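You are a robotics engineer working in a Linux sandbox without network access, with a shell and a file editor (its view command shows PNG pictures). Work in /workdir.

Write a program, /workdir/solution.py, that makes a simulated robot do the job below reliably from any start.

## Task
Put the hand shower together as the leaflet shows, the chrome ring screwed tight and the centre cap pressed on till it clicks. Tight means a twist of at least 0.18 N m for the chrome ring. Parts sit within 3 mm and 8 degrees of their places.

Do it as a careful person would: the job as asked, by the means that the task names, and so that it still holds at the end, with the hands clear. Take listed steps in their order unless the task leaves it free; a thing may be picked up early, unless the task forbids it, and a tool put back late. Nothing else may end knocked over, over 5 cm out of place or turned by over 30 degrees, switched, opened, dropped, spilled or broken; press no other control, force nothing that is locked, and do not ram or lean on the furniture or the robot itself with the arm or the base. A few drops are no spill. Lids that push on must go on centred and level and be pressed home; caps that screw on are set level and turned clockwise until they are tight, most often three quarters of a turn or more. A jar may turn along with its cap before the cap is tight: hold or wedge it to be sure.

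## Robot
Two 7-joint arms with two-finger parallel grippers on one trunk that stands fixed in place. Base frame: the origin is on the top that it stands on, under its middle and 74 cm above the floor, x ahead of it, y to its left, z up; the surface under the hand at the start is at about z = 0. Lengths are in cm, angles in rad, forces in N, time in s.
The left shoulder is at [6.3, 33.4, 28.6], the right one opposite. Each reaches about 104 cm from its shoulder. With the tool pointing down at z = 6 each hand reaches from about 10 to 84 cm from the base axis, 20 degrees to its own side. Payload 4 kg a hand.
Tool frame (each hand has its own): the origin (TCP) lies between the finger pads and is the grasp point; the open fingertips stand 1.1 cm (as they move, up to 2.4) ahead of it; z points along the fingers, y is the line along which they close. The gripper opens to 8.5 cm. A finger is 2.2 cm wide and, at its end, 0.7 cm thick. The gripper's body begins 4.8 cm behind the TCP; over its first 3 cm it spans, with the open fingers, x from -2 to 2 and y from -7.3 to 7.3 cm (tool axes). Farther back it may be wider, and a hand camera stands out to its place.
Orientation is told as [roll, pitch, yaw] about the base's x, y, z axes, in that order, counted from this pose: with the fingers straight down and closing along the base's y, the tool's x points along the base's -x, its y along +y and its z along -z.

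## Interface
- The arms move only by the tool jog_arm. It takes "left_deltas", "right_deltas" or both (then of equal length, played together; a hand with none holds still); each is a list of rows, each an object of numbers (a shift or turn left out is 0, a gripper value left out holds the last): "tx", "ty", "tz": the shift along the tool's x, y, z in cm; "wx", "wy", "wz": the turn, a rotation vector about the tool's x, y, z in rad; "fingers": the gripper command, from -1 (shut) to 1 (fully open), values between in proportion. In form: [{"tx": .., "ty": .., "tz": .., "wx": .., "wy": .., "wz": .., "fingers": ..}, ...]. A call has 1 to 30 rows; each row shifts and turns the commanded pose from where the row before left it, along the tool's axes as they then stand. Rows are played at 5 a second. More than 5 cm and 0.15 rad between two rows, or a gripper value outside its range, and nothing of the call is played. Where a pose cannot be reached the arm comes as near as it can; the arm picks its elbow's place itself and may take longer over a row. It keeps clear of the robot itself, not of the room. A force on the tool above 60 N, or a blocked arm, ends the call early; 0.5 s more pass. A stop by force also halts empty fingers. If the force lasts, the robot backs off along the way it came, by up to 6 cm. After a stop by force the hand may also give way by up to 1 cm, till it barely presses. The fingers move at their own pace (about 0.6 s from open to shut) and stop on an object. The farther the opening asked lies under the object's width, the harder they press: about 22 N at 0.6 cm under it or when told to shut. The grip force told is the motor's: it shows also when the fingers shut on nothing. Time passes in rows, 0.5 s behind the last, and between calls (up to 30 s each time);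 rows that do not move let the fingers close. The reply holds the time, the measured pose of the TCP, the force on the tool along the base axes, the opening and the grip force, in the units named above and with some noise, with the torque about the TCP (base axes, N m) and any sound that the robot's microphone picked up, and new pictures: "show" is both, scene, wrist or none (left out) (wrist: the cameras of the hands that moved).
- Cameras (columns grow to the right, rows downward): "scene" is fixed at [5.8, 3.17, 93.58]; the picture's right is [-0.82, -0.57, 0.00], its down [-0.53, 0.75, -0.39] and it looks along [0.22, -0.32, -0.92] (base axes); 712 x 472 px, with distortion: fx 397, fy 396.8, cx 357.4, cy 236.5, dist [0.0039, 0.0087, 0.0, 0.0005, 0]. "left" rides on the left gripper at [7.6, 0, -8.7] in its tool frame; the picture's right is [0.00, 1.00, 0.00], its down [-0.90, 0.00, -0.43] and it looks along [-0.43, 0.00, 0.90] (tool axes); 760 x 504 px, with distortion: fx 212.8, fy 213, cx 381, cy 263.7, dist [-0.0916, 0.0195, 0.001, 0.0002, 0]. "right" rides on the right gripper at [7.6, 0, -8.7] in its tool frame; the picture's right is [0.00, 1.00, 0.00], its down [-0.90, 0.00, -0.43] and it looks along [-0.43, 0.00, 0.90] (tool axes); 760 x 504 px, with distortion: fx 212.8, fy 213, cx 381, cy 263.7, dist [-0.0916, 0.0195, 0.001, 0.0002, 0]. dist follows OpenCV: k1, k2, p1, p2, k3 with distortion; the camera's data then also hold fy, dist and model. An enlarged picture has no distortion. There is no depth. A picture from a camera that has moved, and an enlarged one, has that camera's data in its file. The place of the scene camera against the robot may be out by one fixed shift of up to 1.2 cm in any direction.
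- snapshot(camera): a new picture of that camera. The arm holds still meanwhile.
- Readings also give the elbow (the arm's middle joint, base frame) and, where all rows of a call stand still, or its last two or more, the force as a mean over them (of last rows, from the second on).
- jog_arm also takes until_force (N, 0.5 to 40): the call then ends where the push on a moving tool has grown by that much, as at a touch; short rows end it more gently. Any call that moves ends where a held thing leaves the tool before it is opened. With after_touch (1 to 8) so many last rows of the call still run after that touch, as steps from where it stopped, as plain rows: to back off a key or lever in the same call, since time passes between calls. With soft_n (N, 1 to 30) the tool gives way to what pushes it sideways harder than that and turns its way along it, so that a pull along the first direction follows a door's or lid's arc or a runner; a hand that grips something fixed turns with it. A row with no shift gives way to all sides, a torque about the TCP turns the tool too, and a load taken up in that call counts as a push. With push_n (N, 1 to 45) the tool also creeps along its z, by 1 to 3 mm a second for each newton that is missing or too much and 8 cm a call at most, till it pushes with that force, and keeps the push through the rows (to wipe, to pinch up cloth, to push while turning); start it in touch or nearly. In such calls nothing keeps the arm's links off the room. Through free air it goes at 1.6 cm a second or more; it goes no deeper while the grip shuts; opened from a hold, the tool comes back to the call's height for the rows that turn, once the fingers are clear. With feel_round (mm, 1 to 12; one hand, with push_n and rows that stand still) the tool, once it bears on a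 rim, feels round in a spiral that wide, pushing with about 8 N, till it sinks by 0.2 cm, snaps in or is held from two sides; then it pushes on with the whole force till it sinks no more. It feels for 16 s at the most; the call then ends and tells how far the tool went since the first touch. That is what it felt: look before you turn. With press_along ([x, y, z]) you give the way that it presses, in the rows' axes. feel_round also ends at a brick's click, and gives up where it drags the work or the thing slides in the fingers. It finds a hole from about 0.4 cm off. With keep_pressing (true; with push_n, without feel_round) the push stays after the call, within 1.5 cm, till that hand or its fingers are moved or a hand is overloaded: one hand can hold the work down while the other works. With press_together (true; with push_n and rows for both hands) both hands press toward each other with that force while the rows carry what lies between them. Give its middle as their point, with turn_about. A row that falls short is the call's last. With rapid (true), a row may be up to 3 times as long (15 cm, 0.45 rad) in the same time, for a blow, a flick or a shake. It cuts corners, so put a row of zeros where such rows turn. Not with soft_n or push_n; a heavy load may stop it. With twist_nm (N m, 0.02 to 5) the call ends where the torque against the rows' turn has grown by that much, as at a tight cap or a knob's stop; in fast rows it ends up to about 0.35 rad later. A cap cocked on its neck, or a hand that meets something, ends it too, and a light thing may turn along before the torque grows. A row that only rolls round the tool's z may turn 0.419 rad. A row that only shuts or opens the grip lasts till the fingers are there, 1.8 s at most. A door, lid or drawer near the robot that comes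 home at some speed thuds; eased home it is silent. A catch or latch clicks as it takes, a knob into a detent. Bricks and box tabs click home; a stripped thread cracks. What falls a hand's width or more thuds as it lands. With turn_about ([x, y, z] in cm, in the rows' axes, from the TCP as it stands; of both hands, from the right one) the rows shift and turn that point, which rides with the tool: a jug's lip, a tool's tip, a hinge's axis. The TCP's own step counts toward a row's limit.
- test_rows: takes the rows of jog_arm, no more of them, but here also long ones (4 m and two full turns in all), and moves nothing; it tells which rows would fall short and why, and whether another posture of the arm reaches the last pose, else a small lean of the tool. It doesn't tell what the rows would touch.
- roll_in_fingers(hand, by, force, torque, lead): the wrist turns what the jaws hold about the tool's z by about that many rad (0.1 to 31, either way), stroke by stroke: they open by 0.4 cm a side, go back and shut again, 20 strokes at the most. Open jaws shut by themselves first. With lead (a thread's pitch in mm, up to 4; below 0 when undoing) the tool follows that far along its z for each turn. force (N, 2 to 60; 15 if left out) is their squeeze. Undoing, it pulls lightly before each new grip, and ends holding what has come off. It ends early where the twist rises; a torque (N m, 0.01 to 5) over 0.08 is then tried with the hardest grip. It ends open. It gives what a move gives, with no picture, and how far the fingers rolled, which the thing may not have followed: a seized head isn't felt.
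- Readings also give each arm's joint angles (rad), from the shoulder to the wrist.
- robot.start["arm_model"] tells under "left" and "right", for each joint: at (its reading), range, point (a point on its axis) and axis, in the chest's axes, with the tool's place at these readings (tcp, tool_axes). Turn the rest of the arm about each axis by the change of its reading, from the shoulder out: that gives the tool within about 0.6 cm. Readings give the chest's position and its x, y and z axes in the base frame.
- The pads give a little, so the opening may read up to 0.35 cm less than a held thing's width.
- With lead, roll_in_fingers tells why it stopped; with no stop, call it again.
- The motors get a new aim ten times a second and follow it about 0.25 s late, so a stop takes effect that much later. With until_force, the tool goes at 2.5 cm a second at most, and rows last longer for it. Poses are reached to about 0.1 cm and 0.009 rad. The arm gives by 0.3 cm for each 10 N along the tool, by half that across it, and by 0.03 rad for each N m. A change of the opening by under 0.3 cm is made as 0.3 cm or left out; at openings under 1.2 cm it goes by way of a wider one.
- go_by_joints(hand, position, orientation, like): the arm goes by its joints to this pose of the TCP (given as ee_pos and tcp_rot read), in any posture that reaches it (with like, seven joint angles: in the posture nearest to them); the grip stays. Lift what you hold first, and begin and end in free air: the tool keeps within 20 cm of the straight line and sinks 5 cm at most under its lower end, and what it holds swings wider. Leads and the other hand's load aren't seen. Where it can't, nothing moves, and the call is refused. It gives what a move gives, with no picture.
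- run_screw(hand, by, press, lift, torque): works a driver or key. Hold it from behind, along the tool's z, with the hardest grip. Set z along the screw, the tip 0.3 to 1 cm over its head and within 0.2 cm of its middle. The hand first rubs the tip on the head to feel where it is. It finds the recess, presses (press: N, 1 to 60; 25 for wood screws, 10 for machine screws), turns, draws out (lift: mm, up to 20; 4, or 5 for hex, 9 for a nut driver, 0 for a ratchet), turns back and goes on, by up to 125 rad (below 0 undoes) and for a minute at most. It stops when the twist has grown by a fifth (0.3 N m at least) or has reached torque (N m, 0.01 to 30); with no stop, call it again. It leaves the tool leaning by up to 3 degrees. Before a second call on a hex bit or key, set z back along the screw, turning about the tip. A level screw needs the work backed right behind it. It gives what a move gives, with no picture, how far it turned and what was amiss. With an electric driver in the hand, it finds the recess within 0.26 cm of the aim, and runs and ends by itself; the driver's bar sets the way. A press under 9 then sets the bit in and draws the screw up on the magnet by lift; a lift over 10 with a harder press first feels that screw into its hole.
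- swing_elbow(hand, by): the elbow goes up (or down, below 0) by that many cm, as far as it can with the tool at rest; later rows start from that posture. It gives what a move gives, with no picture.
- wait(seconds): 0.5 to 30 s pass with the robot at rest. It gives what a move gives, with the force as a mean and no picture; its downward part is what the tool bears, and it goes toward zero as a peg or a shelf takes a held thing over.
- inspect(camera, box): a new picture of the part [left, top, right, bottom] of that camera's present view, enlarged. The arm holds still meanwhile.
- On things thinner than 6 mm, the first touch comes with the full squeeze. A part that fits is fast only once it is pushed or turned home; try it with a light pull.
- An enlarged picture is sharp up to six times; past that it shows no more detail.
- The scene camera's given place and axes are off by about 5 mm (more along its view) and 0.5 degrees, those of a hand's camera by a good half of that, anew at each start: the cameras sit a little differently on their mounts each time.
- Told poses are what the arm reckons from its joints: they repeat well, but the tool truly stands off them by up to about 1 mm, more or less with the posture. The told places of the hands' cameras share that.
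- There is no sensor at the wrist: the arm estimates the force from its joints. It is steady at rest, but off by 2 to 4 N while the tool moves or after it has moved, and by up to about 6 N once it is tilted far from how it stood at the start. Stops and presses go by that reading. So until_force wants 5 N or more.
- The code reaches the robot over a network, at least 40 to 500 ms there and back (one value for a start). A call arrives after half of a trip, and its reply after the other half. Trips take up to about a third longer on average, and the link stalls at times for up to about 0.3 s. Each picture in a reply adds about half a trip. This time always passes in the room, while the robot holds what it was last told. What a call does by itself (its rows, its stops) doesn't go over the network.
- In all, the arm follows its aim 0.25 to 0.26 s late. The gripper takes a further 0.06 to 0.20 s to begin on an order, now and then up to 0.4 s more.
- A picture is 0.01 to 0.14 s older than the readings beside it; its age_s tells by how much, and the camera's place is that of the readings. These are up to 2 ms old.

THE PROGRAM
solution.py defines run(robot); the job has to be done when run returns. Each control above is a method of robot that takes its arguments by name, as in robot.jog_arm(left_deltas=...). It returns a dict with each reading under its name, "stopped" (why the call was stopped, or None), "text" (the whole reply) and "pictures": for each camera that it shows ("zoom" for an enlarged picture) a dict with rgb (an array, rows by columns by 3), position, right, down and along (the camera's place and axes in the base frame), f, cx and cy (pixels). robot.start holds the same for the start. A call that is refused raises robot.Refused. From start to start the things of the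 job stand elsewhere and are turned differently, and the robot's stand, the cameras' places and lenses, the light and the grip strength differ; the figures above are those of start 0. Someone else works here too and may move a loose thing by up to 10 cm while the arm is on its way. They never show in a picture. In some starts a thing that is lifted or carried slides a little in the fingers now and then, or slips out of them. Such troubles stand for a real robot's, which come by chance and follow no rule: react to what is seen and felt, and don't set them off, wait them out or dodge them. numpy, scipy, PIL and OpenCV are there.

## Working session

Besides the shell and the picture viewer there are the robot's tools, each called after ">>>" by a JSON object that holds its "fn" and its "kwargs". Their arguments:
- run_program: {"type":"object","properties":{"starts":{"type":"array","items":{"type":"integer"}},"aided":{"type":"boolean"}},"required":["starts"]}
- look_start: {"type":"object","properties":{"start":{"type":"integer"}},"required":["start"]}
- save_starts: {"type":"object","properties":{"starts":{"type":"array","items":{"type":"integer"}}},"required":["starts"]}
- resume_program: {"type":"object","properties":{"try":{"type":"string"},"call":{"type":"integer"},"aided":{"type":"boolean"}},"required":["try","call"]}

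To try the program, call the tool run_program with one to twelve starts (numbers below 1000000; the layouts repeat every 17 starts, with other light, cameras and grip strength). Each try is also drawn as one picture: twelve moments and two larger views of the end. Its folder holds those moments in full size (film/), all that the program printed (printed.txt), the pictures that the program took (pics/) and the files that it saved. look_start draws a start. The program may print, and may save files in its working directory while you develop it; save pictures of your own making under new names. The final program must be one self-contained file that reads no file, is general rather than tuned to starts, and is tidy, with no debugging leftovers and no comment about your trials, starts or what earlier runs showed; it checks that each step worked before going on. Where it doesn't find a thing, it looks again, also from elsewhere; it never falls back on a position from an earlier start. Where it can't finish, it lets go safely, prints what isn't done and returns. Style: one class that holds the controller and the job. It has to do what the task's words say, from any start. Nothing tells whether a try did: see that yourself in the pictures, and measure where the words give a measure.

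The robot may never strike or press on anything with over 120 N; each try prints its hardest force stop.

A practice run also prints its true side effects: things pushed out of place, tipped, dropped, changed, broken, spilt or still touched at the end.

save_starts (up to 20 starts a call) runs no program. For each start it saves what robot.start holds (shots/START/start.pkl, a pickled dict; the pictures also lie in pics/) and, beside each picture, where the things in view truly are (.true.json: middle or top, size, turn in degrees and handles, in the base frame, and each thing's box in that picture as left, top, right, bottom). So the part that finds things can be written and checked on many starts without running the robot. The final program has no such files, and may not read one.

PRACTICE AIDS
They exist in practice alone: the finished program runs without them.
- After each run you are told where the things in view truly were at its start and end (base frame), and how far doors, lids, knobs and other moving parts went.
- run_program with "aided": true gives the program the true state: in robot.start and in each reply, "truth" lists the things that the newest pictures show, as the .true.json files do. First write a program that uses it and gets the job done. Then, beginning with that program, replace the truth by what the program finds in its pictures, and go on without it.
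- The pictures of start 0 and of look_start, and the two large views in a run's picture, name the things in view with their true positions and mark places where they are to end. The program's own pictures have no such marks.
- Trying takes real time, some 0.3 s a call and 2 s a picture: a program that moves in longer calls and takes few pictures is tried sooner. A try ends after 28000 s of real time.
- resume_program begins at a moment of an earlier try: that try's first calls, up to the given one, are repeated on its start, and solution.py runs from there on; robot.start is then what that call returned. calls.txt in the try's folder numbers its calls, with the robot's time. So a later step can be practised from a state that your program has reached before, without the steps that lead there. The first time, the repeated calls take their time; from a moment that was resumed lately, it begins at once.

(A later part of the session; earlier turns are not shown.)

>>> {"fn": "run_program", "kwargs": {"starts": [142,146], "aided": true}}

```text
start 142: the program ran to its end; ended at 922 s after 513 calls; force stops 0; side effects: shower diverter is still touched; picture: runs/063_start142/film.png
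truly, at the start (base frame, cm): shower handle middle [57.6, -1.2, 3.4], turned -168.0 degrees; seal ring middle [19.4, 10.3, 1.3], turned -2.0 degrees; inlet strainer middle [54.2, -19.3, 0.8], turned 145.0 degrees; diverter disc middle [27.8, -7.9, 0.5], turned 174.0 degrees; pulse wheel middle [43.0, -3.2, 0.5], turned 83.0 degrees; spray chamber middle [68.0, 11.4, 0.7], turned -106.0 degrees; nozzle plate middle [27.0, 11.0, 1.4], turned 0.0 degrees; chrome ring middle [83.4, 2.1, 1.8], turned -40.0 degrees; centre cap middle [38.9, -0.2, 0.6], turned 13.0 degrees; leaflet middle [54.8, 28.6, 13.3], turned -3.0 degrees
truly, at the end (base frame, cm): shower handle middle [56.7, -4.4, 3.4], turned -162.0 degrees; seal ring middle [19.4, 10.3, 1.3], turned -2.0 degrees; inlet strainer middle [54.2, -19.3, 0.8], turned 145.0 degrees; diverter disc middle [64.4, -1.8, 13.2], turned -163.0 degrees; pulse wheel middle [43.0, -3.2, 0.5], turned 83.0 degrees; spray chamber middle [68.0, 11.4, 0.7], turned -106.0 degrees; nozzle plate middle [27.0, 11.0, 1.4], turned 0.0 degrees; chrome ring middle [83.4, 2.1, 1.8], turned -40.0 degrees; centre cap middle [38.9, -0.2, 0.6], turned 13.0 degrees; leaflet middle [54.8, 28.6, 13.3], turned -3.0 degrees
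Mishap: the left hand did not get where it was sent (it fell short).
feel 0.04 1.0 1.0 0.6 0.7d
feel 0.12 0.8d 0.7d -0.2d 0.7
push 0.04 2.2 2.3 1.3d 0.8d
push 0.12 0.0 0.8 -0.2 0.7d
spiral 0.04 0.8 0.6 0.6d 0.5
spiral 0.12 0.6 0.6 0.7d 0.6d
twist 0.04 -0.0 0.1 0.0 0.7 0.7
twist 0.12 0.1 0.6 0.7d 0.7d

start 146: the program ran to its end; ended at 1236 s after 791 calls; force stops 0; side effects: shower diverter is still touched; picture: runs/063_start146/film.png
truly, at the start (base frame, cm): shower handle middle [27.8, -27.2, 3.4], turned 158.0 degrees; seal ring middle [17.7, 19.0, 1.3], turned -47.0 degrees; inlet strainer middle [8.4, 3.0, 0.8], turned 144.0 degrees; diverter disc middle [19.6, 2.7, 0.5], turned 115.0 degrees; pulse wheel middle [44.1, -2.0, 0.5], turned -90.0 degrees; spray chamber middle [31.8, -6.7, 0.7], turned 10.0 degrees; nozzle plate middle [23.3, 13.4, 1.4], turned -45.0 degrees; chrome ring middle [55.8, -16.7, 1.8], turned 27.0 degrees; centre cap middle [50.7, -31.1, 0.6], turned 29.0 degrees; leaflet middle [56.0, 15.5, 13.3], turned -47.0 degrees
truly, at the end (base frame, cm): shower handle middle [33.5, 26.0, 3.4], turned 97.0 degrees; seal ring middle [17.7, 19.0, 1.3], turned -47.0 degrees; inlet strainer middle [8.4, 3.0, 0.8], turned 144.0 degrees; diverter disc middle [34.6, 18.0, 10.5], turned 97.0 degrees; pulse wheel middle [41.4, -0.3, 0.5], turned 26.0 degrees; spray chamber middle [31.8, -6.7, 0.7], turned 10.0 degrees; nozzle plate middle [23.3, 13.4, 1.4], turned -45.0 degrees; chrome ring middle [55.8, -16.7, 1.8], turned 27.0 degrees; centre cap middle [50.7, -31.1, 0.6], turned 29.0 degrees; leaflet middle [57.0, 17.3, 13.3], turned -53.0 degrees
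Mishap: not found: handle.
Mishap: the handle has been moved.
Mishap: the left hand did not get where it was sent (it fell short).
Mishap: the handle has been moved to an awkward place.
Mishap: the diverter disc has shifted in the fingers.
Mishap: the left hand did not get where it was sent (it fell short).
feel 0.04 4.1 3.7 3.9 3.8
feel 0.12 0.1 3.7 3.7 3.7
push 0.04 3.5 3.7 0.8 2.2
push 0.12 0.0 0.8 0.8T -0.0
spiral 0.04 0.7 0.7 0.6 0.7
spiral 0.12 0.0 0.7 0.6 0.7 0.2 -0.1
twist 0.04 0.7 0.7 0.7 0.7
twist 0.12 0.0 0.7 0.6 0.2
```

```bash
cd /workdir && cp main.py solution.py
```

```text
(no output)
```

```bash
cd /workdir && cmp main.py solution.py; sed -n 1,420p main.py
```

```text
"""Puts a hand shower together with two arms.

Lengths are in cm and angles in rad, in the base frame.
A hand's pose is [x, y, z, heading, lean]: heading points from the TCP to the hand's camera as
seen from above, and lean tips the fingers from straight down toward that heading.
A part's place is [x, y, z, turn]: the middle of its top face, and the direction of its marks.
The handle's place is that of its neck, with the turn pointing to the side hole, away from the shaft.
A grip is [x, y, z, heading, lean]: the part's place in the tool's frame, the heading counted from
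the part's turn, and the lean at which the part hangs level.
"""
from contextlib import suppress
from types import SimpleNamespace

import cv2
import numpy as np
from scipy.optimize import least_squares
from scipy.spatial.transform import Rotation

HANDLE, SEAL, STRAINER, DISC, WHEEL = 'handle', 'seal ring', 'inlet strainer', 'diverter disc', 'pulse wheel'
CHAMBER, PLATE, RING, CAP = 'spray chamber', 'nozzle plate', 'chrome ring', 'centre cap'
STEPS = (SEAL, STRAINER, DISC, WHEEL, CHAMBER, PLATE, RING, CAP)
SEARCH_ORDER = (DISC, CHAMBER, PLATE, HANDLE, RING, SEAL, WHEEL, STRAINER, CAP)


def describe(name, radius, height, colour, rims, **details):
    """A part. Its top shows `colour`, and round edges at `rims` (radius, depth under the top), which
    spread by `bulge` when seen at a slant. `marks` are circles of spots (distance, count, size),
    `vanes` distances at which its edges run outward, `grooves` depths of edges round its side,
    `tint` the colour that fills its outline, and `hollow` the radius of an edge that shows only
    when it lies upside down. When it lies askew, a fit of `sure` tells it from other things.
    The fingers take it `width` apart and reach down to `bite` over its bottom. Going on, its
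    bottom meets the head at the height `entry`, and it is let go of at `seat`."""
    part = SimpleNamespace(name=name, radius=radius, height=height, colour=colour, rims=rims, bulge=0.0, marks=(),
                           vanes=(), tint=colour, hollow=None, grooves=(), sure=0.85, width=2 * radius, bite=0.1,
                           entry=POST_TOP, seat=0.0)
    vars(part).update(details)
    part.period = 2 * np.pi / np.gcd.reduce([count for _, count, _ in part.marks] or [24])
    return part


def on_top(part, height):
    """How the head looks with that part uppermost; its middle may be hidden."""
    return describe(HANDLE, part.radius, height, part.colour, [rim for rim in part.rims if rim[0] > 2])


POST_TOP, RACK_TOP, SEAL_TOP = 6.7, 1.1, 2.4
HOLE_OFFSET = 1.35  # from the post to the side hole
SEAL_DROP = 1.1  # the seal ring is let go of this far over its seat
THREAD_SINK = 0.45  # the chrome ring goes down this far as it is screwed on
NOZZLES = ((1.15, 10, 0.1), (1.75, 16, 0.1))
HOLE = describe('side hole', 0.55, 0.0, None, [(0.55, 0)])
PARTS = {part.name: part for part in (
    describe(HANDLE, 2.5, 3.0, 'white', [(2.5, 0)], width=2.4, bite=0.4),
    describe(SEAL, 2.88, 0.2, None, [(2.89, 0), (2.54, 0)], bulge=0.12, tint='black', sure=0.72,
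             width=0.52, bite=0.0, entry=3.0, seat=2.0),
    describe(STRAINER, 0.5, 1.65, 'red', [(0.363, 0), (0.5, 0.1)], bite=0.85, entry=3.0, seat=2.32),
    describe(DISC, 2.385, 1.0, 'blue', [(2.385, 0), (0.33, 0)], marks=((HOLE_OFFSET, 1, 0.7),), sure=1.0, seat=3.0),
    describe(WHEEL, 1.5, 0.9, None, [(0.62, 0), (0.385, 0)], marks=((1.2, 8, 0.08),), vanes=(0.95, 1.25),
             tint='orange', sure=0.36, width=2.85, seat=4.0),
    describe(CHAMBER, 2.385, 1.3, 'green', [(2.385, 0), (0.4, 0)], marks=NOZZLES, hollow=1.85, sure=0.72, seat=4.0),
    describe(PLATE, 2.39, 0.45, 'white', [(2.39, 0), (0.4, 0)], marks=NOZZLES, width=4.7, bite=0.03, seat=5.3),
    describe(RING, 2.88, 3.7, None, [(2.15, 0), (2.06, 0.09), (2.86, 0)], tint='grey', hollow=2.5, sure=0.6,
             bite=1.5, entry=5.8, seat=2.85),
    describe(CAP, 0.79, 1.2, 'dark', [(0.68, 0), (0.79, 0.11), (0.79, 1.2)], tint='black', hollow=0.35,
             grooves=(0.32,), sure=0.65, bite=0.4, seat=6.0))}
REVERSIBLE = (SEAL, STRAINER, DISC, WHEEL)
LEAFLET_HALF_WIDTH, LEAFLET_HEIGHT, LEAFLET_DEPTH, LEAFLET_SLOPE = 21.0, 26.5, 19.3, np.radians(60)
SURVEY_SPOTS = ((46, 0), (20, 0), (75, 0), (28, -44), (28, 40), (58, -34), (58, 34))

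OTHER = {'left': 'right', 'right': 'left'}
SIDE = {'left': 1, 'right': -1}
UPPER_ARM, FOREARM, WRIST_TO_TCP, OPEN = 42.1, 31.4, 30.9, 8.5
WRIST, ELBOW = -8, -4  # their indices among the balls that cover an arm
POSE_SCALE = np.array([1, 1, 1, 4, 20])  # makes the difference of two poses a length
CLEAR_VIEW = (162, 0, 598, 289)  # the part of a hand camera's picture that the fingers leave free
HOVER, CARRY = 7.0, 2.5  # heights over a grip: for looking at a part, and for carrying it
FINGER_PLAY = 1.6  # how much wider than a part the fingers open
TIGHT_NM = 0.45  # well over the twist that is asked for, as its reading is rough
ATTEMPTS = 10


def changed(record, **changes):
    return SimpleNamespace(**{**vars(record), **changes})


def unit(angle):
    return np.stack([np.cos(angle), np.sin(angle), np.zeros(np.shape(angle))], -1)


def wrap(angle, period=2 * np.pi):
    return (angle + period / 2) % period - period / 2


def bearing(vector):
    return np.arctan2(vector[..., 1], vector[..., 0])


def length(vector):
    return np.linalg.norm(vector, axis=-1)


def normalised(vector):
    return vector / length(vector)[..., None]


def grid(*axes):
    return np.stack(np.meshgrid(*axes, indexing='ij'), -1).reshape(-1, len(axes)).astype(float)


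def raised(poses, by):
    return poses + np.array([0, 0, by, 0, 0])


def tool_axes(poses):
    """The tool's x, y and z as columns."""
    ahead, up = unit(poses[..., 3]), np.array([0, 0, 1.0])
    cos, sin = np.cos(poses[..., 4:5]), np.sin(poses[..., 4:5])
    return np.stack([ahead * cos + up * sin, np.cross(ahead, up), ahead * sin - up * cos], -1)


def holding(places, grips):
    """The poses of a hand that has a part at these places in these grips."""
    poses = grips + places[..., 3:] * np.array([0, 0, 0, 1, 0])
    poses[..., :3] = places[..., :3] - (tool_axes(poses) @ grips[..., :3, None])[..., 0]
    return poses


def fingertip(opening):
    """How far the fingertips stand ahead of the TCP."""
    return np.sqrt(5.715 ** 2 - (opening / 2 - 0.49) ** 2) - 3.23


def extent(part, slope):
    """How far a part reaches from its centre in a direction that has this share along its axis."""
    slope = np.minimum(abs(slope), 1)
    return part.radius * np.sqrt(1 - slope ** 2) + part.height / 2 * slope


def risk(clearance):
    """The cost of having only that much room."""
    return 10 * np.exp(-1.5 * np.maximum(clearance, -2)) + 200 * np.maximum(-2 - clearance, 0)


class ShowerAssembly:
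    def __init__(self, robot):
        self.robot = robot
        self.state = dict(robot.start)
        self.random = np.random.default_rng(0)
        self.shoulder, self.aim, self.commanded, self.mount = {}, {}, {}, {}
        self.camera_error = {}
        self.held = dict.fromkeys(SIDE)
        self.stuck = {hand: [] for hand in SIDE}
        self.trail = np.array(SURVEY_SPOTS[0])
        self.place = {}
        self.top = PARTS[HANDLE]
        self.done = []
        self.clicked = False
        self.leaflet = self.wall = None
        self.rack = []
        self.bearable_cost = 8
        for hand, side in SIDE.items():
            joints = robot.start['arm_model'][hand]['point']
            self.shoulder[hand] = np.array([*joints[0][:2], joints[1][2]]) + robot.start['chest position']
            position, axes = self.commanded[hand] = self.measured(hand)
            heading = bearing(position - self.shoulder[hand]) - side * self.state[hand + '_joint angles'][6]
            self.aim[hand] = np.array([*position, heading + wrap(bearing(axes[:, 0]) - heading), 0])
            camera = self.view(robot.start['pictures'][hand])
            self.mount[hand] = (camera.position - position) @ axes, axes.T @ camera.axes

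    # ------------------------------------------------------------------ moving

    def measured(self, hand):
        axes = Rotation.from_euler('xyz', self.state[hand + '_tcp_rot']).as_matrix() * [-1, 1, -1]
        return np.array(self.state[hand + '_ee_pos'], float), axes

    def jog(self, hand, rows, **options):
        reply = self.robot.jog_arm(**{hand + '_deltas': rows}, **options)
        self.state.update(reply)
        self.clicked |= RING in self.done and 'snap' in str(reply.get('heard'))
        return reply

    def set_fingers(self, hand, opening):
        self.jog(hand, [{'fingers': float(np.clip(2 * opening / OPEN - 1, -1, 1))}])
        return self.state[hand + '_width']

    def resync(self, hand, turned=False):
        """Takes up the measured pose after a call that left the planned one."""
        position, axes = self.measured(hand)
        self.commanded[hand] = position, axes if turned else self.commanded[hand][1]
        heading = self.aim[hand][3] + turned * wrap(bearing(axes[:, 0]) - self.aim[hand][3])
        self.aim[hand] = np.array([*position, heading, self.aim[hand][4]])

    @staticmethod
    def between(corners, step=4.0, turn=0.13):
        """Poses along straight lines through the corners, with a pause at each corner."""
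        poses = []
        for a, b in zip(corners, corners[1:]):
            count = int(np.ceil(max(length((b - a)[:3]) / step, length((b - a)[3:]) / turn)))
            if count:
                poses += [*np.linspace(a, b, count + 1)[1:], b]
        return np.array(poses or corners[-1:])

    def around(self, hand, corners, *steps):
        """The same along curves round the shoulder."""
        corners, centre = np.array(corners), self.shoulder[hand][:2]
        far, azimuth = length(corners[:, :2] - centre), bearing(corners[:, :2] - centre)
        poses = self.between(np.column_stack([far, far.max() * azimuth, corners[:, 2:]]), *steps)
        poses[:, :2] = centre + poses[:, :1] * unit(poses[:, 1] / far.max())[:, :2]
        return poses

    def rows_to(self, hand, pose):
        """The rows that take the commanded pose on to this one."""
        position, axes = self.commanded[hand]
        self.aim[hand], self.commanded[hand] = pose, (pose[:3], tool_axes(pose))
        turn = Rotation.from_matrix(axes.T @ tool_axes(pose)).as_rotvec()
        count = int(length(turn) / 0.145) + 1
        rows = [dict(zip(('wx', 'wy', 'wz'), map(float, turn / count))) for _ in range(count)]
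        rows[0].update(zip(('tx', 'ty', 'tz'), map(float, (pose[:3] - position) @ axes)))
        return rows

    def follow(self, hand, poses, **options):
        """Plays the poses as rows. Returns why the robot stopped early, if it did."""
        for first in range(0, len(poses), 24):
            rows = [row for pose in poses[first:first + 24] for row in self.rows_to(hand, pose)]
            stopped = self.jog(hand, rows, **options)['stopped']
            if stopped:
                self.resync(hand, turned='until_force' not in options)
            self.check_load(hand)
            if stopped:
                return stopped
        return None

    def glide(self, hand, poses):
        """Goes through free air. A hand that gets stuck goes back a little, and later plans shun that spot."""
        way = np.vstack([self.aim[hand], poses])
        stopped = self.follow(hand, poses)
        position, axes = self.measured(hand)
        miss = length(position - poses[-1, :3])
        twist = Rotation.from_matrix(axes.T @ tool_axes(poses[-1])).magnitude()
        if not stopped and (miss > 0.2 or twist > 0.014):
            self.resync(hand, turned=twist > 0.014)
        if stopped or miss > 1.0 or twist > 0.1:
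            self.stuck[hand].append(self.aim[hand])
            reached = length((way - self.aim[hand]) * POSE_SCALE).argmin()
            self.follow(hand, self.between([self.aim[hand], way[max(reached - 3, 0)]]))
            self.resync(hand, turned=True)
            raise RuntimeError(f'the {hand} hand did not get where it was sent ({stopped or "it fell short"})')

    def move(self, hand, *corners):
        self.glide(hand, self.between([self.aim[hand], *corners]))

    def settle(self, hand, pose, within=0.045):
        """Goes to the pose and takes out what the arm's slack leaves over."""
        for _ in range(5):
            self.move(hand, pose)
            miss = pose[:3] - self.measured(hand)[0]
            if length(miss[:2]) < within and abs(miss[2]) < 1.5 * within:
                return
            self.commanded[hand] = pose[:3] - 0.8 * miss, self.commanded[hand][1]

    def lower(self, hand, to, step=0.15):
        """Goes straight down to that height or to a touch. Returns the height reached."""
        goal = raised(self.aim[hand], to - self.aim[hand][2])
        self.follow(hand, self.between([self.aim[hand], goal], step), until_force=6)
        return self.measured(hand)[0][2]

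    def press(self, hand, rows, **options):
        """Plays rows that push on something, then takes the push off."""
        reply = self.jog(hand, rows, **options)
        self.resync(hand, turned=any('wz' in row for row in rows))
        self.check_load(hand)
        return reply

    def back_off(self, hand):
        """Rises from a push, whatever the arm has given under it."""
        self.follow(hand, self.between([self.aim[hand], raised(self.aim[hand], 3)]))
        self.resync(hand)
        self.lift(hand, HOVER - 3)

    def lift(self, hand, by):
        self.move(hand, raised(self.aim[hand], by))

    # ---------------------------------------------------------------- planning

    def unwound(self, hand, poses):
        """The same poses with headings inside the wrist's range."""
        poses = np.array(poses, float)
        middle = bearing(poses[..., :3] - self.shoulder[hand])
        poses[..., 3] = middle + wrap(poses[..., 3] - middle)
        return poses

    def body(self, hand, poses, opening=None):
        """Balls (centres, radii) that cover the hand, its load and the arm with its elbow up,
        and how far the joints are from their ends, as a length."""
        opening = self.state[hand + '_width'] if opening is None else opening
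        half, tip = opening / 2, fingertip(opening)
        finger = [(0.55, half + 0.35, tip - 0.5, 0.55), (-0.55, half + 0.35, tip - 0.5, 0.55),
                  (0, half + 0.6, tip - 2, 1.2), (0, half + 1.3, tip - 4, 1.6), (0, half / 2 + 3.1, -5, 2.1),
                  (0, 4.6, -7.5, 2.2)]
        balls = [(x, side * y, z, r) for x, y, z, r in finger for side in (1, -1)]
        balls += self.held[hand].balls if self.held[hand] else []
        balls += [(0, 0, -8.5, 3.9), (8, 0, -10, 3), (0, 0, -13, 4.6), (5, 0, -19, 4.5), (0, 0, -19, 4.8),
                  (0, 0, -25, 5), (0, 0, -WRIST_TO_TCP, 5.5)]
        balls, axes = np.array(balls), tool_axes(poses)
        centres = poses[:, None, :3] + balls[:, :3] @ axes.transpose(0, 2, 1)

        shoulder, wrist, along = self.shoulder[hand], centres[:, -1], axes[..., 2]
        span = length(wrist - shoulder)
        out = (wrist - shoulder) / span[:, None]
        across = unit(bearing(out) + np.pi / 2)
        bend = np.arccos(np.clip((UPPER_ARM ** 2 + span ** 2 - FOREARM ** 2) / (2 * UPPER_ARM * span), -1, 1))[:, None]
        elbow = shoulder + UPPER_ARM * (out * np.cos(bend) + np.cross(out, across) * np.sin(bend))
        forearm = (wrist - elbow) / length(wrist - elbow)[:, None]
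        hinge = np.cross(forearm, along)
        roll = poses[:, 3] - bearing(out)
        roll += wrap(np.arctan2((axes[..., 0] * hinge).sum(1), -(axes[..., 1] * hinge).sum(1)) - roll)
        slack = np.min([2 * (72.9 - span), span - 24.8, 12 * (2.9 - abs(roll)), 15 * (length(hinge) - 0.2),
                        15 * ((hinge * across).sum(1) + 0.5 * length(hinge)),
                        15 * (2.0 - np.arccos(np.clip((forearm * along).sum(1), -1, 1))),
                        np.maximum(((elbow - shoulder) * unit(bearing(out))).sum(1) - 4, 1.8)], 0)

        links = [wrist + (elbow - wrist) * part for part in (0.25, 0.5, 0.75, 1)]
        links += [elbow + (shoulder - elbow) * part for part in (0.2, 0.4, 0.6)]
        radii = np.append(balls[:, 3], (5, 5, 5.5, 7, 6, 5.5, 5.5))
        return np.concatenate([centres, np.stack(links, 1)], 1), radii, slack

    def outline(self, name, place=None):
        """Upright cylinders (x, y, radius, top) that cover a part."""
        x, y, z, turn = self.place[name] if place is None else place
        if name != HANDLE:
            return [(x, y, PARTS[name].radius + 0.2, z + 0.2)]
        shaft = [(x - far * np.cos(turn), y - far * np.sin(turn), 1.8, 3.3) for far in np.arange(4, 19, 2)]
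        return [(x, y, 3.1, self.top.height + 0.3), (x, y, 0.8, POST_TOP + 0.6), *shaft]

    def obstacles(self, skip=(), mover=None):
        """Upright cylinders that cover the trunk, the shoulders, the rack and the known parts."""
        fixed = [(0, 0, 4.8, 10), (-4, 0, 3, 30), (-9, 0, 4, 100)]
        fixed += [(*self.shoulder[hand][:2], 8.5 if hand != mover else 5, self.shoulder[hand][2] + 4) for hand in SIDE]
        fixed += [] if {SEAL, PLATE} & set(skip) else [(x, y, 4.2, RACK_TOP - 0.3) for x, y in self.rack]
        return np.array(fixed + [c for name in self.place if name not in skip for c in self.outline(name)])

    def room_distance(self, points):
        """How far points are from the leaflet and from the wall."""
        foot, away = self.leaflet
        behind = (points - foot) @ unit(away)
        beside = abs((points - foot) @ unit(away + np.pi / 2)) - LEAFLET_HALF_WIDTH
        over = np.max([points[..., 2] * np.cos(LEAFLET_SLOPE) - behind * np.sin(LEAFLET_SLOPE),
                       points[..., 2] - LEAFLET_HEIGHT, behind - LEAFLET_DEPTH], 0)
        leaflet = np.where((beside > 0) & (over > 0), np.hypot(beside, over), np.maximum(beside, over))
        return np.minimum(leaflet, self.wall[0] - points @ unit(self.wall[1]))

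    def clearances(self, hand, poses, opening=None, skip=(), other=None):
        """The room that the arm has at each pose, a row for each kind of limit. `other` is the other arm's body."""
        centres, radii, slack = self.body(hand, poses, opening)
        sideways = np.sin(poses[:, 4]) * np.sin(poses[:, 3] - bearing(poses[:, :3] - self.shoulder[hand]))
        sizes = np.tile(radii, (len(poses), 1))
        sizes[:, ELBOW] += 18 * abs(sideways)  # a hand that leans sideways swings the elbow out
        cylinders = self.obstacles(skip, hand)
        beside = length(centres[..., None, :2] - cylinders[:, :2]) - cylinders[:, 2]
        over = centres[..., None, 2] - cylinders[:, 3]
        things = np.hypot(np.maximum(beside, 0), np.maximum(over, 0)) + np.minimum(np.maximum(beside, over), 0)
        table = centres[..., 2] + np.where(radii > 2.95, 0.5, 6)
        rows = [(gaps - sizes).min(1) for gaps in (things.min(2), self.room_distance(centres) - 1, table)]
        rows += [slack, *(length((poses - spot) * POSE_SCALE) - 3 for spot in self.stuck[hand])]
        return np.array(rows + ([] if other is None else [self.apart((centres, radii), other).min(1)]))

    def clearance(self, hand, poses, *arguments, **options):
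        return self.clearances(hand, poses, *arguments, **options).min(0)

    @staticmethod
    def apart(one, other):
        """The room between two arms, for each pose of the one and each pose of the other."""
        gaps = [(length(one[0][:, :, None] - centres) - one[1][:, None] - other[1]).min((1, 2)) for centres in other[0]]
        return np.array(gaps).T - 1.0

    def route(self, hand, goal, other=None):
        """The corners of a safe way to the goal, and whether it is free. A load is kept low.
        The best of a few plain ways is taken; if that is tight, it is bent at random till it is not."""
        start, shoulder = self.aim[hand], self.shoulder[hand]
        middle = unit((bearing(start[:3] - shoulder) + bearing(goal[:3] - shoulder)) / 2)
        ways = [[goal]]
        for height in {start[2], goal[2], start[2] + 3, 13, 20, 33}:
            up, over = raised(start, height - start[2]), raised(goal, height - goal[2])
            if height >= min(start[2], goal[2]):
                vias = [np.array([*(shoulder + far * middle)[:2], *(up + over)[2:] / 2]) for far in (33, 45, 58)]
                ways += [[up, over, goal], [up, 0.3 * up + 0.7 * over, goal]] + [[up, via, over, goal] for via in vias]

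        def judged(way):
            poses = self.around(hand, [start, *way], 2.5, 0.2)
            room = self.clearances(hand, poses, other=other)
            cost = risk(room - 1).sum(0) + 0.3 + 0.15 * bool(self.held[hand]) * poses[:, 2]
            margin = (room.min(1) - np.minimum(room[:, [0, -1]].min(1) - 1, 0)).min()
            return SimpleNamespace(way=way, poses=poses, cost=cost.sum(), margin=margin)

        best = min(map(judged, ways), key=lambda choice: choice.cost)
        for _ in range(300):
            if best.margin > 0.5:
                break
            way = best.way if len(best.way) == 6 else best.poses[np.linspace(0, len(best.poses) - 1, 7).astype(int)[1:]]
            change, first = np.zeros((6, 5)), self.random.integers(4)
            change[first:first + 2] = self.random.normal(size=(2, 5)) * [3, 3, 3, 0.5, 0]
            change[:, 2] = np.maximum(change[:, 2], min(start[2], goal[2]) - np.array(way)[:, 2])
            best = min(best, judged(way + change), key=lambda choice: choice.cost)
        return best.way, best.margin > -0.5

    def travel(self, hand, goal, then=()):
        """Takes the hand to the goal. The other arm, unless it holds something down, steps out of that way and
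        off the poses `then`."""
        other = OTHER[hand]
        if not self.held[other] or self.held[other].name not in self.place:
            self.mind_elbow(other, self.aim[other][None])
            poses = self.around(hand, [self.aim[hand], *self.route(hand, goal)[0], *then], 7, 0.6)
            needed = self.body(hand, poses)
            if self.apart(needed, self.body(other, self.aim[other][None])).min() < 2:
                for pose in self.parking(other, needed):
                    if self.cross(other, pose):
                        break
        if not self.cross(hand, goal):
            raise RuntimeError(f'no free way for the {hand} hand')
```

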